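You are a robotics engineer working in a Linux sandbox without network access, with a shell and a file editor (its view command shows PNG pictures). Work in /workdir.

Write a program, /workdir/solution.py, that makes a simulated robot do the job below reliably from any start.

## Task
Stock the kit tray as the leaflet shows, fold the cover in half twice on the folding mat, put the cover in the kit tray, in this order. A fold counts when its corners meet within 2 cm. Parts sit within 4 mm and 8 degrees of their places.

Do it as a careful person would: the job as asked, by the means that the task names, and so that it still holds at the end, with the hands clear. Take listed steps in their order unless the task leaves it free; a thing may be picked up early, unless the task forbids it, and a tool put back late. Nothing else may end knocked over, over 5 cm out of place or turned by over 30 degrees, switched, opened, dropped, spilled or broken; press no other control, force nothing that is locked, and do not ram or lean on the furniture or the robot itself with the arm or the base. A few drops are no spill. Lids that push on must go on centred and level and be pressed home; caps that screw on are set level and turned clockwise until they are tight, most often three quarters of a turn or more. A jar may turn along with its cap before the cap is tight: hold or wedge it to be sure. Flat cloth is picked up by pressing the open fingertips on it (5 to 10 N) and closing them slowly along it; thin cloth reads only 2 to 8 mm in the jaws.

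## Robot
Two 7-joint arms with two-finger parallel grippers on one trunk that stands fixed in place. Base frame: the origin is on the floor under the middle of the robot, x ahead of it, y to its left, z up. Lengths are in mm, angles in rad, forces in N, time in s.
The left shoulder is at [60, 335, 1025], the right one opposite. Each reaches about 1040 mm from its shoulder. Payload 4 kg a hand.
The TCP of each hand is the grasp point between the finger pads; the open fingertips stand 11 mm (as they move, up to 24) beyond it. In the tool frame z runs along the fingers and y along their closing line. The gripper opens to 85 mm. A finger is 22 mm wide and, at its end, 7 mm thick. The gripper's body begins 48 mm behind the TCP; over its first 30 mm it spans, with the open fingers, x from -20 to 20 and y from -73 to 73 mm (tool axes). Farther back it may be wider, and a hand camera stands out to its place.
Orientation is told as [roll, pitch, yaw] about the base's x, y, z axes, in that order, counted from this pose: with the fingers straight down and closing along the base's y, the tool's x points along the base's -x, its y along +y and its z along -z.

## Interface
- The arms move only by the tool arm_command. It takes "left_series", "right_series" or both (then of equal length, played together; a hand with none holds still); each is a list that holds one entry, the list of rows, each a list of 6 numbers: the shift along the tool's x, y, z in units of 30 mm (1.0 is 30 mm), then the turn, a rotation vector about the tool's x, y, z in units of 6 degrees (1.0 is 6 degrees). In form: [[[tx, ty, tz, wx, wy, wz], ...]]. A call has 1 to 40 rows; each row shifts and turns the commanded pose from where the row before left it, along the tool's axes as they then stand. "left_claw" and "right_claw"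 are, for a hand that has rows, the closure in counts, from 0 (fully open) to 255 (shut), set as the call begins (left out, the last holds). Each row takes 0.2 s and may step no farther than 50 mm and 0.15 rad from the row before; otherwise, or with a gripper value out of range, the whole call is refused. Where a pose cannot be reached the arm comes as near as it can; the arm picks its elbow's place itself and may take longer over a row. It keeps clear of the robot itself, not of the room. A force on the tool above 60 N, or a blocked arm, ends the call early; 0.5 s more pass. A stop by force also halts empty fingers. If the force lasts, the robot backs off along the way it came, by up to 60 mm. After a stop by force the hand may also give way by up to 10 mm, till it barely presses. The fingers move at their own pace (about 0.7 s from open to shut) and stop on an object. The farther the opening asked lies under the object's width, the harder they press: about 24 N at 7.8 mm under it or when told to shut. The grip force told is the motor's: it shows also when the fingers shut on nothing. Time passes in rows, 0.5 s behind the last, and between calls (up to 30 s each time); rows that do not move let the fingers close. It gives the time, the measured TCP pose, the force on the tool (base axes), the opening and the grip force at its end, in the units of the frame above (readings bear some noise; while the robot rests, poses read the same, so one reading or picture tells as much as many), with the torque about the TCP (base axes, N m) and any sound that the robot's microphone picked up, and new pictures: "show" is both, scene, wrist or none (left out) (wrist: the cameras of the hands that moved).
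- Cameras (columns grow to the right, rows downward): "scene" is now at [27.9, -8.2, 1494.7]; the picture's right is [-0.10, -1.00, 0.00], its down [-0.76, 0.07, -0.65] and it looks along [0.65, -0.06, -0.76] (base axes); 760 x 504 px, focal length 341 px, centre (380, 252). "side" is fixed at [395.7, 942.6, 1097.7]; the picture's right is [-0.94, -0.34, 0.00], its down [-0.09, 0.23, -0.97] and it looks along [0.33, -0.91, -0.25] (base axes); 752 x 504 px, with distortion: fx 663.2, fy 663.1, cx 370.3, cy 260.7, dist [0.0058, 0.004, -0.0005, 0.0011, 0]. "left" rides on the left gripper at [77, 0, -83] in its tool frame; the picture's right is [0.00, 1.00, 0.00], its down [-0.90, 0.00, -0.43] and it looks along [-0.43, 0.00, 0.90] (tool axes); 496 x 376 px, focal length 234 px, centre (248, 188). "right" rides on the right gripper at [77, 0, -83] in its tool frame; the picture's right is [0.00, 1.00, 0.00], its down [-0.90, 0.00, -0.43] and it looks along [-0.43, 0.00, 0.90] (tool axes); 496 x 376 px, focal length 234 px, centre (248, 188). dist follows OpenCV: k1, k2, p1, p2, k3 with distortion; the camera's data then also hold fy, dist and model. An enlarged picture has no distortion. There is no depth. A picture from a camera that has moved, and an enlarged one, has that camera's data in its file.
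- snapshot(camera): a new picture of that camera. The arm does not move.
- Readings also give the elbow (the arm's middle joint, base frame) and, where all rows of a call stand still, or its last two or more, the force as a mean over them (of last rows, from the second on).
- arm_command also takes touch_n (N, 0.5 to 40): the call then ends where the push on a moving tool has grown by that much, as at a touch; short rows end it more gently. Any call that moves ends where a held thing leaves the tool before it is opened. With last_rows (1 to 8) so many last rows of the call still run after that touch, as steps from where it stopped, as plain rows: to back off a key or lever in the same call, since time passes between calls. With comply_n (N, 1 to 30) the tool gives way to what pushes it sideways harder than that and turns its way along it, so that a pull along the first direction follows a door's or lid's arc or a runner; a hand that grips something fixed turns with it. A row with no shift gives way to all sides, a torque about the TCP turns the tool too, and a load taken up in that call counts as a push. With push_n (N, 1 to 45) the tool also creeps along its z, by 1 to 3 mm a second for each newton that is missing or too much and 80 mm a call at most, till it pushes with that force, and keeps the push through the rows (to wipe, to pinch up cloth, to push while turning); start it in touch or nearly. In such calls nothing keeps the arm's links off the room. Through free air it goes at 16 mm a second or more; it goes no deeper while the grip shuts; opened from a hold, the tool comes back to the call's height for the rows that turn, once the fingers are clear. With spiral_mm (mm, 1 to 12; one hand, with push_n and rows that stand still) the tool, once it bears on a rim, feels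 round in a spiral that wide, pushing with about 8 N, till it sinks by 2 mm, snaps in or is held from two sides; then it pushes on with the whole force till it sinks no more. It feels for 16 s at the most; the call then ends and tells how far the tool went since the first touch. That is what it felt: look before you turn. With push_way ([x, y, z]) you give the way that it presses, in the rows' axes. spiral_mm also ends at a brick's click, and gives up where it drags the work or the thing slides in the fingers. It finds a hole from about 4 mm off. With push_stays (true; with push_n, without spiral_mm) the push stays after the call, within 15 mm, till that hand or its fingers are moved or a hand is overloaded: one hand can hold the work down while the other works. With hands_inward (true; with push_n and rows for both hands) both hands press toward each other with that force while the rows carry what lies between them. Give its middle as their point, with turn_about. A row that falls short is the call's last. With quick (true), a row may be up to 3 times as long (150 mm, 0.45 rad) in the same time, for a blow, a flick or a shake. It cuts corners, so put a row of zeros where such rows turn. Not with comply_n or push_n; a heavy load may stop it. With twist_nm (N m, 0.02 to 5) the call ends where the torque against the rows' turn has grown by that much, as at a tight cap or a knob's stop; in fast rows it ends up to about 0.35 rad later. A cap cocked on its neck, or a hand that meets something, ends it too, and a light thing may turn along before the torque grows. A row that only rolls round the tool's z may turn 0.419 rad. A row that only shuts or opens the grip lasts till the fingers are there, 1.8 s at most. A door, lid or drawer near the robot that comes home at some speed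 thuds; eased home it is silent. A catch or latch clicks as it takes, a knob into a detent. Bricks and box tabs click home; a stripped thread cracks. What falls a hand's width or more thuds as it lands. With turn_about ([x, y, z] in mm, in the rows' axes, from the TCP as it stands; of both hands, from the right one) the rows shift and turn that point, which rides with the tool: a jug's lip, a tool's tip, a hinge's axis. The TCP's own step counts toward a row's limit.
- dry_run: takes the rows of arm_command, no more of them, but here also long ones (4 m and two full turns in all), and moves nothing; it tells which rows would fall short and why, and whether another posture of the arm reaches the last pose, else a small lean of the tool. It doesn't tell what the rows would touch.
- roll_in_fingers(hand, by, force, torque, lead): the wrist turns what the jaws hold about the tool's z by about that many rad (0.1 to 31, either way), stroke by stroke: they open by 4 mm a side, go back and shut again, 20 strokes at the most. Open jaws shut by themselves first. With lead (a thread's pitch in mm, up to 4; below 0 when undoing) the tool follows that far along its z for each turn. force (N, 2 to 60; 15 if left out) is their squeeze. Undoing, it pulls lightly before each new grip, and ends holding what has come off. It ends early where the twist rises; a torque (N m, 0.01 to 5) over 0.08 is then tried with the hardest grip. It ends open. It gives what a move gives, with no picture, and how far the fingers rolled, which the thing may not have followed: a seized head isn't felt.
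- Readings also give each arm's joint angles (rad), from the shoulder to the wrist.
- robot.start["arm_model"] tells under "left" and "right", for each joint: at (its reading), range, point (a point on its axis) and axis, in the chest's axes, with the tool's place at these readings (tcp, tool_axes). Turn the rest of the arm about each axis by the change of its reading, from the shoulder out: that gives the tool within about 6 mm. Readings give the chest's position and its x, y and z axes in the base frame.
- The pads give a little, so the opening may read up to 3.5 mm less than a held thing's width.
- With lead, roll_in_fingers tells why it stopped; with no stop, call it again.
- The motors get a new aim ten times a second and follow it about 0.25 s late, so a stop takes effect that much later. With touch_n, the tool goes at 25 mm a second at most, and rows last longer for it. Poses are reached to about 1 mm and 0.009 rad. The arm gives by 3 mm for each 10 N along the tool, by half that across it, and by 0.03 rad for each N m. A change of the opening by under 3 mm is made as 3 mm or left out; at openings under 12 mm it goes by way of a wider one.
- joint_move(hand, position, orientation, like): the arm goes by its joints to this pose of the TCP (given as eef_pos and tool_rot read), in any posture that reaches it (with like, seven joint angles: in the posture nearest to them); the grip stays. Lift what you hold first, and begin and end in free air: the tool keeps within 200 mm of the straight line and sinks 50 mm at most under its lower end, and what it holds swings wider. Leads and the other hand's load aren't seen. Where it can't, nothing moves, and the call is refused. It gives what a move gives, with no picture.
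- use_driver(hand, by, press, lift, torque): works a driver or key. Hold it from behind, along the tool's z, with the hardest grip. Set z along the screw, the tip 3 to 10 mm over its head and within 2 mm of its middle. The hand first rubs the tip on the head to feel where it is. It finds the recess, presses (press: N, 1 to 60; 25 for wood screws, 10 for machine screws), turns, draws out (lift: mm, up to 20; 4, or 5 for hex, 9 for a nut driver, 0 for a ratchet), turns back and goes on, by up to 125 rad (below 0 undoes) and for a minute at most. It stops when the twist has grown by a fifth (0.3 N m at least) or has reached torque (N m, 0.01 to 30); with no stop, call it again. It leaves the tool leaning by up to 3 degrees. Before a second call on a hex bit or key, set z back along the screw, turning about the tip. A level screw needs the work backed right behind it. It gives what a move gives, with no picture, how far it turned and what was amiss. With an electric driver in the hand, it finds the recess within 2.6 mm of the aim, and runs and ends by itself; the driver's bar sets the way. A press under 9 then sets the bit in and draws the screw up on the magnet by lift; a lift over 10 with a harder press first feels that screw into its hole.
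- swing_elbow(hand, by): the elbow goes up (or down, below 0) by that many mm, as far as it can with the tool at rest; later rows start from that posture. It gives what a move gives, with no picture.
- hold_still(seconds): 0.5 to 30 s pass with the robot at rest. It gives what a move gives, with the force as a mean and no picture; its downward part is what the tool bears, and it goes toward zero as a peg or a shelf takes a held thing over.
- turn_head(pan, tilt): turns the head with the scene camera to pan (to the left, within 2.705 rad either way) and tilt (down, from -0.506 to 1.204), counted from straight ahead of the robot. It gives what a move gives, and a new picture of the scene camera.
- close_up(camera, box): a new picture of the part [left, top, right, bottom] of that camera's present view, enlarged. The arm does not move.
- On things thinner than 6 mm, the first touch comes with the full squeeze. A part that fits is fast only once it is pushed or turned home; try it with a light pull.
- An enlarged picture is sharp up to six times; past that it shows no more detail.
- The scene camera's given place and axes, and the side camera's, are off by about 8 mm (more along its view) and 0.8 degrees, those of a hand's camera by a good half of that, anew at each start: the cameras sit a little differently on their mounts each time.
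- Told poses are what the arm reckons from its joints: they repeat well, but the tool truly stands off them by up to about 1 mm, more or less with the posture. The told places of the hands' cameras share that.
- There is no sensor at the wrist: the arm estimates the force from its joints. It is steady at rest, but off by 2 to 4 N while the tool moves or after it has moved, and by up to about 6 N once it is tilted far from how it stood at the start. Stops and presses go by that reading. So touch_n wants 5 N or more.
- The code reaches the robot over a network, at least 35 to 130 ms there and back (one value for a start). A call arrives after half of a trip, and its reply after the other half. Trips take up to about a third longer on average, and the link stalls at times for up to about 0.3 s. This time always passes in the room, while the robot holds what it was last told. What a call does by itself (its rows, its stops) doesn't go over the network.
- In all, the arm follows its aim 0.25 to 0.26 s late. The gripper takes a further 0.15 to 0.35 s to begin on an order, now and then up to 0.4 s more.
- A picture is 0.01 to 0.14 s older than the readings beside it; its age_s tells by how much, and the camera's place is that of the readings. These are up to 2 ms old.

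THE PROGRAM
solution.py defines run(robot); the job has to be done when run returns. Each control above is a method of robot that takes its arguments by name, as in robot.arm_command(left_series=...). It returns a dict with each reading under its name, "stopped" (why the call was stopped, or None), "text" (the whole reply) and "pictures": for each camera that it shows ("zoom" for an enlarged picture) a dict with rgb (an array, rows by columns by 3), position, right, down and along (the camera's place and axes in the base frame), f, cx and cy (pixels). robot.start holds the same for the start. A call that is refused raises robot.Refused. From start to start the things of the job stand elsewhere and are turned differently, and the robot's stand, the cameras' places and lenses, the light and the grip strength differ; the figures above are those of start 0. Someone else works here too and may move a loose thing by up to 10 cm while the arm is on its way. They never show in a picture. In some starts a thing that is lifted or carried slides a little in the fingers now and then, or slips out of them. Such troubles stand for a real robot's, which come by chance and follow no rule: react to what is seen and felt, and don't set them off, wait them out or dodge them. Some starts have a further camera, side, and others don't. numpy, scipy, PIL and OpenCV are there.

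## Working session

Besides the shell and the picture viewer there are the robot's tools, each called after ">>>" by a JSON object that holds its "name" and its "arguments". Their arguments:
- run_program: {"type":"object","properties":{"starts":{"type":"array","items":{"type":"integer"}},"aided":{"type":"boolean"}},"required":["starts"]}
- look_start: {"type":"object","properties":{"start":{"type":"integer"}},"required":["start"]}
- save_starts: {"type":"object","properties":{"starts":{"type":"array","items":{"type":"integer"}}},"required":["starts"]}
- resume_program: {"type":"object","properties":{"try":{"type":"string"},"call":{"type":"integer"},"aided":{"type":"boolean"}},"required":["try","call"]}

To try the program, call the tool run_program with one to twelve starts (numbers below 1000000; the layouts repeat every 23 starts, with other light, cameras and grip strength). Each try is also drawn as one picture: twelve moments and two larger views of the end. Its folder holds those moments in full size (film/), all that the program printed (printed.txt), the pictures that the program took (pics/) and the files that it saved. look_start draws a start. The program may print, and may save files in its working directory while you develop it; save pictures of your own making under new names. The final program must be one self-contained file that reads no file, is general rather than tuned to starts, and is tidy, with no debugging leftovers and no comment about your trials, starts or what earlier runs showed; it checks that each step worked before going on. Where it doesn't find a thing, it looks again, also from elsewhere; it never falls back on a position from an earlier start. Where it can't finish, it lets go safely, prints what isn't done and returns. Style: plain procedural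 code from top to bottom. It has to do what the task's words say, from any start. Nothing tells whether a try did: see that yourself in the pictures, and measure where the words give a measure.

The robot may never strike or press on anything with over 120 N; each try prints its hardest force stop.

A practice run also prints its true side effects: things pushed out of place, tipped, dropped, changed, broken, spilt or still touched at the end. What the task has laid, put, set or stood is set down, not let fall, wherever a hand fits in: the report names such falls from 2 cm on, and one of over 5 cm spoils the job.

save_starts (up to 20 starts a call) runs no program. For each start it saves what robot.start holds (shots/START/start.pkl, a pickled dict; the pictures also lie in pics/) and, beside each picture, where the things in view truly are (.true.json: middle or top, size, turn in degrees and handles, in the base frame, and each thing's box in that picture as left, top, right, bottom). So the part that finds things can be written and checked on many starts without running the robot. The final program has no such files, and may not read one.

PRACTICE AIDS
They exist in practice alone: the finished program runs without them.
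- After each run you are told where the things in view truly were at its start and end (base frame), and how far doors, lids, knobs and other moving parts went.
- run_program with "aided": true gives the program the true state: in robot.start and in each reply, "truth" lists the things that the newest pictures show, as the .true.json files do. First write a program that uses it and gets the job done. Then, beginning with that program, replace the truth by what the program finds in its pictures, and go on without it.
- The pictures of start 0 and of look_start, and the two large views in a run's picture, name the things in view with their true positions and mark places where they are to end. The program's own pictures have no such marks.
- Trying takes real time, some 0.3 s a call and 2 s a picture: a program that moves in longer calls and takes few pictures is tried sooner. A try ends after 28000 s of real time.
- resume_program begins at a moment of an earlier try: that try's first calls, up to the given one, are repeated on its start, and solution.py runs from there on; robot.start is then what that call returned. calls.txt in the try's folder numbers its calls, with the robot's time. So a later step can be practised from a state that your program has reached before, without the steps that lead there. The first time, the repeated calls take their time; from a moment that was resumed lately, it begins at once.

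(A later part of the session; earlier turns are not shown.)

View /tmp/a.png

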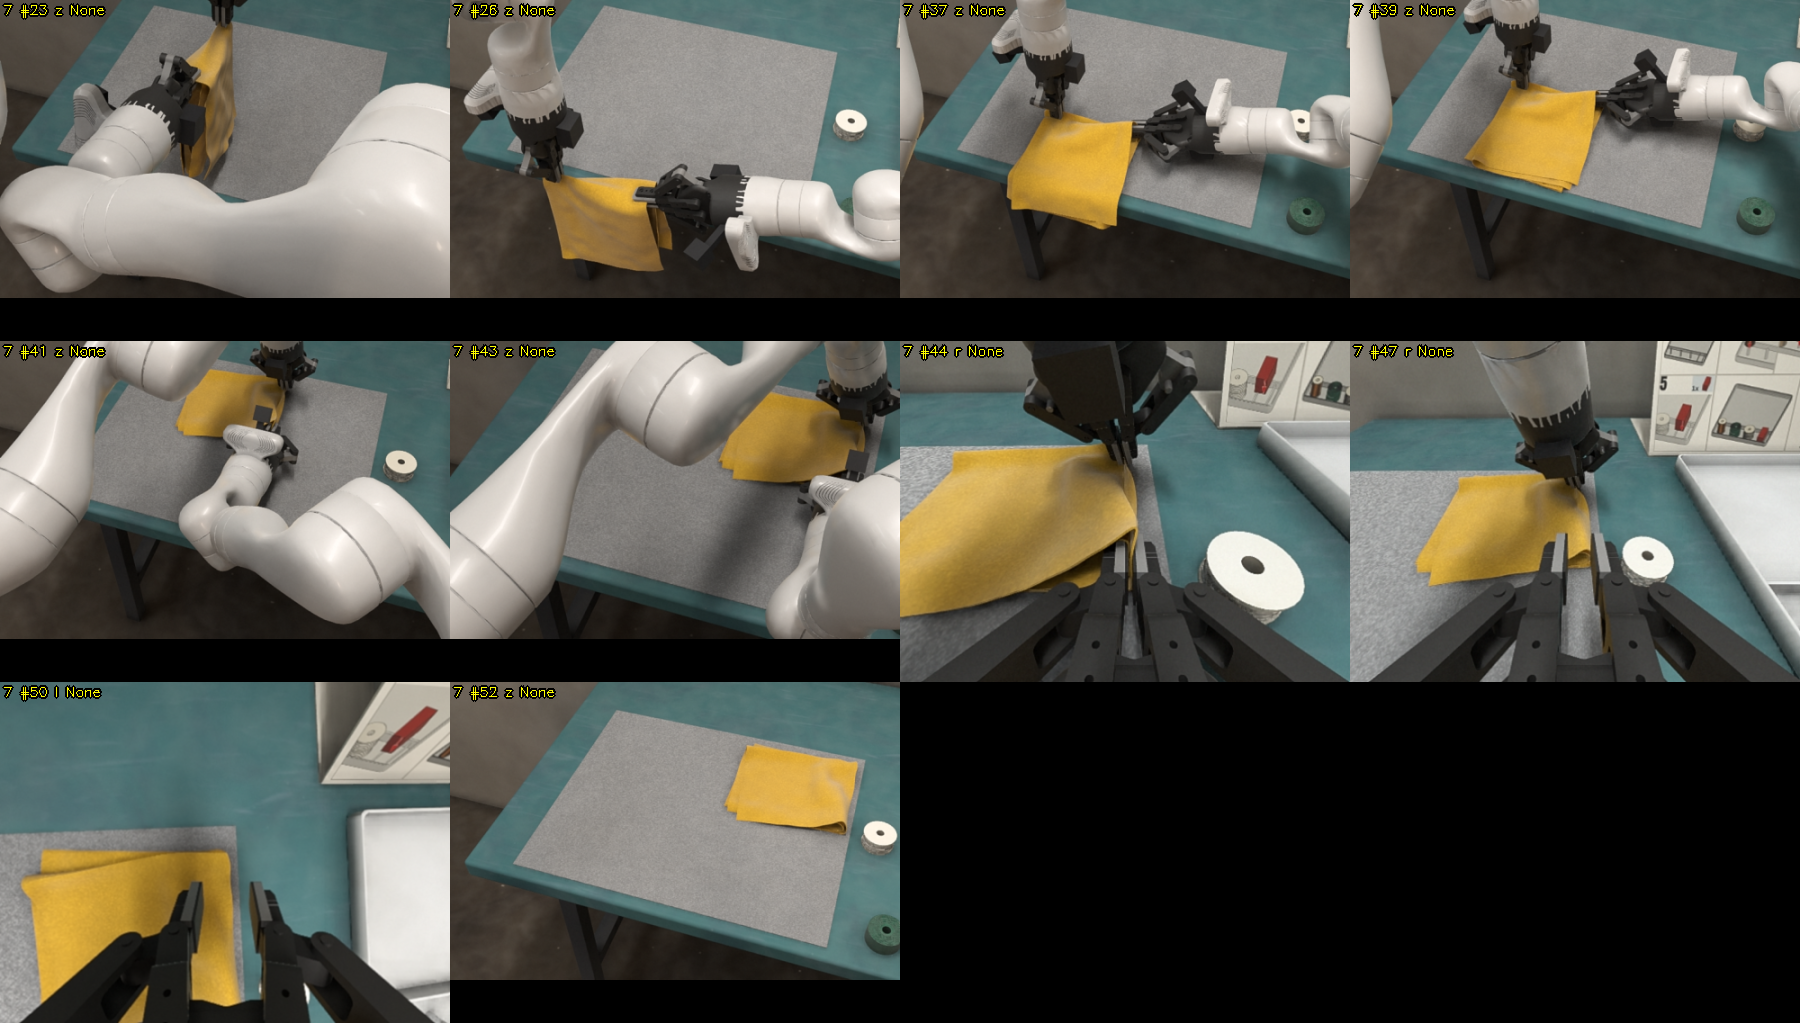

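```bash
cd /workdir; wc -l dev/*.py; cat dev/head.py dev/motion.py
```

```text
    41 dev/base0.py
    98 dev/base1.py
    15 dev/cam.py
   373 dev/cloth.py
    19 dev/data.py
    43 dev/dbg.py
    44 dev/exp2.py
    24 dev/exp3.py
    11 dev/exp4.py
    25 dev/exp5.py
    57 dev/exp_common.py
    37 dev/head.py
    19 dev/kin.py
    22 dev/mkr.py
   185 dev/motion.py
    18 dev/sheet.py
   278 dev/stock.py
    72 dev/survey.py
    24 dev/t_ba.py
    18 dev/t_box.py
    18 dev/t_box2.py
    23 dev/t_cal.py
    19 dev/t_coarse.py
    18 dev/t_col.py
    17 dev/t_fing.py
    35 dev/t_mock.py
    27 dev/t_peg.py
    14 dev/t_pick.py
    25 dev/t_pinch.py
    20 dev/t_pinch2.py
    20 dev/t_plan.py
    16 dev/t_red.py
    11 dev/t_sheet.py
    14 dev/t_tips.py
    23 dev/t_tray.py
   319 dev/vision.py
    44 dev/x1.py
    68 dev/x10.py
    71 dev/x11.py
    53 dev/x12.py
    77 dev/x13.py
    54 dev/x14.py
   115 dev/x15.py
    36 dev/x15b.py
    88 dev/x16.py
    40 dev/x2.py
    30 dev/x3.py
    58 dev/x4.py
    46 dev/x5.py
    46 dev/x6.py
    46 dev/x7.py
    63 dev/x8.py
    63 dev/x9.py
    45 dev/xc.py
  3085 total
"""Stock the kit tray, spread the cover, fold it twice and lay it in the tray.

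Lengths are in mm, angles in rad. A hand pose is [x, y, z, yaw, lean_x, lean_y], where the lean
points the way in which the fingers tip out of the vertical. A frame on the table is [x, y, yaw].
"""
import cv2
import numpy as np
from scipy.ndimage import minimum_filter1d
from scipy.optimize import least_squares
from scipy.spatial.transform import Rotation

UP = np.array([0.0, 0.0, 1.0])
HAND_DOWN = np.diag([-1.0, 1.0, -1.0])
SHOULDER = {"left": np.array([60.0, 335.0, 1025.0]), "right": np.array([60.0, -335.0, 1025.0])}
UPPER_ARM, FOREARM, WRIST_TO_TCP = 421.0, 314.4, 309.5
WORKSPACE = (300, -950), (1350, 800)
HANDS, CAMERAS = ("left", "right"), ("left", "right", "scene")

MAT_SIZE, MAT_TOP = np.array([420.0, 500.0]), 2.0
TRAY_SIZE, TRAY_RIM, TRAY_FLOOR = np.array([320.0, 290.0]), 27.2, 4.0
PEG_ROW, PEG_TOP, HOLE = -118.0, 49.5, 6.0
BOX_LENGTH = 70.0
# The tray's walls, ribs and pegs in its own frame: centre x and y, half sizes, height over the table.
TRAY_BLOCKS = np.array([(x, 0, 2, 145, TRAY_RIM) for x in (-158, -78, 158)] + [(0, y, 160, 2, TRAY_RIM) for y in (-143, 143)]
                       + [(PEG_ROW, y, 38, 1.5, 18) for y in (-126, -90)] + [(PEG_ROW, y, 4, 4, PEG_TOP) for y in (108, 36, -36)])
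# Width across the jaws, height, and height of the fingertips over the part's foot when it is held.
PARTS = {"spool": (37.0, 66.0, 36.0), "coil": (50.0, 24.0, 9.0), "reel": (50.0, 25.0, 9.0), "box": (30.0, 45.0, 24.0)}
# The leaflet's steps: part, its place along the row of pegs, and its foot's height over the tray's floor.
KIT = [("spool", 108.0, 0.0), ("coil", 36.0, 0.0), ("reel", -36.0, 0.0),
       ("coil", 36.0, 24.0), ("reel", -36.0, 25.0), ("box", -108.0, 0.0)]
COVER_SIZE = np.array([344.0, 412.0])
# A pinch: how far the jaws open, and how far inside the edge their middle stands.
EDGE_PINCH = 36.0, 9.0
CHANCE = np.random.default_rng(1)

now = {}
room = {}


def vec(*values):
    return np.array(values, float)


def norm(v):
    return float(np.linalg.norm(v))


def unit(v):
    return np.asarray(v, float) / max(norm(v), 1e-9)


def heading(angle):
    return vec(np.cos(angle), np.sin(angle))


def bearing(v):
    return float(np.arctan2(v[1], v[0]))


def wrap(angle, period=2 * np.pi):
    return (angle + period / 2) % period - period / 2


def turn(rotvec):
    return cv2.Rodrigues(np.array(rotvec, float))[0]


def axes(pose):
    return turn([pose[5], -pose[4], 0]) @ turn([0, 0, pose[3]]) @ HAND_DOWN


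def home_yaw(hand):
    return np.pi if hand == "left" else -np.pi


def measured(hand):
    return (np.array(now[hand + "_eef_pos"], float),
            Rotation.from_euler("xyz", now[hand + "_tool_rot"]).as_matrix() @ HAND_DOWN)


def here(hand):
    place, frame = measured(hand)
    lean = unit(frame[:2, 2]) * np.arccos(np.clip(-frame[2, 2], -1, 1))
    upright = turn([-lean[1], lean[0], 0]) @ frame
    last = now.get(hand + "_yaw", home_yaw(hand) - np.sign(home_yaw(hand)) * now[hand + "_joint angles"][6])
    return np.r_[place, last + wrap(bearing(-upright[:, 0]) - last), lean]


def opening(hand):
    return now[hand + "_gripper_width"]


def tip_length(width):
    return np.sqrt(57.7 ** 2 - (width / 2 - 5.2) ** 2) - 33.0


def counts(width):
    return int(np.clip(round(255 * (1 - width / 85.0)), 0, 255))


def yaw_for(hand, closing):
    return home_yaw(hand) + wrap(closing - np.pi / 2 - home_yaw(hand), np.pi)


def forearm_way(hand, wrist):
    span, along = norm(wrist - SHOULDER[hand]), unit(wrist - SHOULDER[hand])
    at_wrist = np.arccos(np.clip((span ** 2 + FOREARM ** 2 - UPPER_ARM ** 2) / (2 * span * FOREARM), -1, 1))
    return np.cos(at_wrist) * along - np.sin(at_wrist) * unit(UP - along[2] * along)


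def within_reach(hand, pose):
    fingers = axes(pose)[:, 2]
    wrist = pose[:3] - WRIST_TO_TCP * fingers
    return 300 < norm(wrist - SHOULDER[hand]) < 722 and forearm_way(hand, wrist) @ fingers > np.cos(1.8)


def reaching(hand, place, yaw, way=None, least=0.0, most=1.4, tip=0.0):
    """The least leaning pose that brings the point this far beyond the TCP to the place, or None."""
    outward = unit((place - SHOULDER[hand])[:2])
    way = outward if way is None else way * np.copysign(1, way @ outward)
    for lean in np.arange(least, most, 0.02):
        pose = np.r_[place, yaw, lean * way]
        pose[:3] -= tip * axes(pose)[:, 2]
        if within_reach(hand, pose):
            return pose
    return None


def arm_frames(hand, joints):
    model = room["arm_model"][hand]
    frame, shift, points, lines = np.eye(3), np.array(now["chest position"], float), [], []
    for point, axis, change in zip(np.array(model["point"]), model["axis"], joints - np.array(model["at"])):
        points.append(frame @ point + shift)
        lines.append(frame @ axis)
        step = turn(unit(axis) * change)
        shift, frame = shift + frame @ (point - step @ point), frame @ step
    return frame @ model["tcp"] + shift, frame @ np.transpose(model["tool_axes"]), np.array(points), np.array(lines)


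def follow(hand, joints, pose):
    for _ in range(3):
        place, frame, points, lines = arm_frames(hand, joints)
        error = np.r_[(pose[:3] - place) / 1000, Rotation.from_matrix(axes(pose) @ frame.T).as_rotvec()]
        jacobian = np.r_[np.cross(lines, place - points).T / 1000, lines.T]
        joints = joints + jacobian.T @ np.linalg.solve(jacobian @ jacobian.T + 1e-4 * np.eye(6), error)
    return joints


def elbow_sag(hand, joints):
    points = arm_frames(hand, joints)[2]
    along = unit(points[5] - points[1])
    elbow = points[3] - points[1]
    elbow -= (elbow @ along) * along
    return (unit(UP - along[2] * along) * norm(elbow) - elbow)[2], points[3]


def rows_before_elbow_strays(hand, path):
    joints = np.array(now[hand + "_joint angles"], float)
    for done, pose in enumerate(path):
        joints = follow(hand, joints, pose)
        sag, elbow = elbow_sag(hand, joints)
        if sag > 110 or (sag > 8 and elbow[1] < room["wall"] + 120):
            return done
    return len(path)


def note(reply):
    now.update(reply)
    now.update({hand + "_yaw": here(hand)[3] for hand in HANDS})
    return reply


def rows_along(hand, path):
    place, frame = measured(hand)
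    rows = []
    for pose in path:
        spin = Rotation.from_matrix(frame.T @ axes(pose)).as_rotvec()
        rows.append(np.r_[frame.T @ (pose[:3] - place) / 30, np.degrees(spin) / 6].tolist())
        place, frame = pose[:3], axes(pose)
    return rows


def move(robot, goals, step=42.0, rest=0, grip=None, **options):
    goals = {hand: np.atleast_2d(poses) for hand, poses in goals.items()}
    paths = {hand: [here(hand)] for hand in goals}
    for leg in range(max(len(poses) for poses in goals.values())):
        changes = {hand: poses[min(leg, len(poses) - 1)] - paths[hand][-1] for hand, poses in goals.items()}
        count = 1 + int(max(max(norm(c[:3]) / step, (abs(c[3]) + norm(c[4:])) / 0.135) for c in changes.values()))
        for hand, change in changes.items():
            paths[hand] += list(paths[hand][-1] + np.outer(np.arange(1, count + 1) / count, change))
    paths = {hand: path[1:] + [path[-1]] * rest for hand, path in paths.items()}
    options.update({hand + "_claw": counts(width) for hand, width in (grip or {}).items()})
    raised = False
    while True:
        clear = {hand: rows_before_elbow_strays(hand, path[:40]) for hand, path in paths.items()}
        left = len(next(iter(paths.values())))
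        count = min(clear.values())
        if not raised and count < min(left, 40):
            for hand in paths:
                if clear[hand] < min(left, 40) and elbow_sag(hand, now[hand + "_joint angles"])[0] > 3:
                    note(robot.swing_elbow(hand=hand, by=300))
            raised = True
            continue
        count = max(min([count] + [sum(abs(pose[3] - here(hand)[3]) < 2.9 for pose in path) for hand, path in paths.items()]), 1)
        series = {hand + "_series": [rows_along(hand, path[:count])] for hand, path in paths.items()}
        if note(robot.arm_command(**series, **options))["stopped"]:
            return False
        if any(norm(here(hand)[:3] - path[count - 1][:3]) > 15 or abs(here(hand)[3] - path[count - 1][3]) > 0.15
               for hand, path in paths.items()):
            return False
        if count == left:
            return True
        paths, raised = {hand: path[count:] for hand, path in paths.items()}, False


def stay(robot, hands, rows, grip=None, **options):
    options.update({hand + "_claw": counts(width) for hand, width in (grip or {}).items()})
    return note(robot.arm_command(**{hand + "_series": [[[0.0] * 6] * rows] for hand in hands}, **options))


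def shifted(pose, x=0.0, y=0.0, z=0.0):
    return pose + vec(x, y, z, 0, 0, 0)
```

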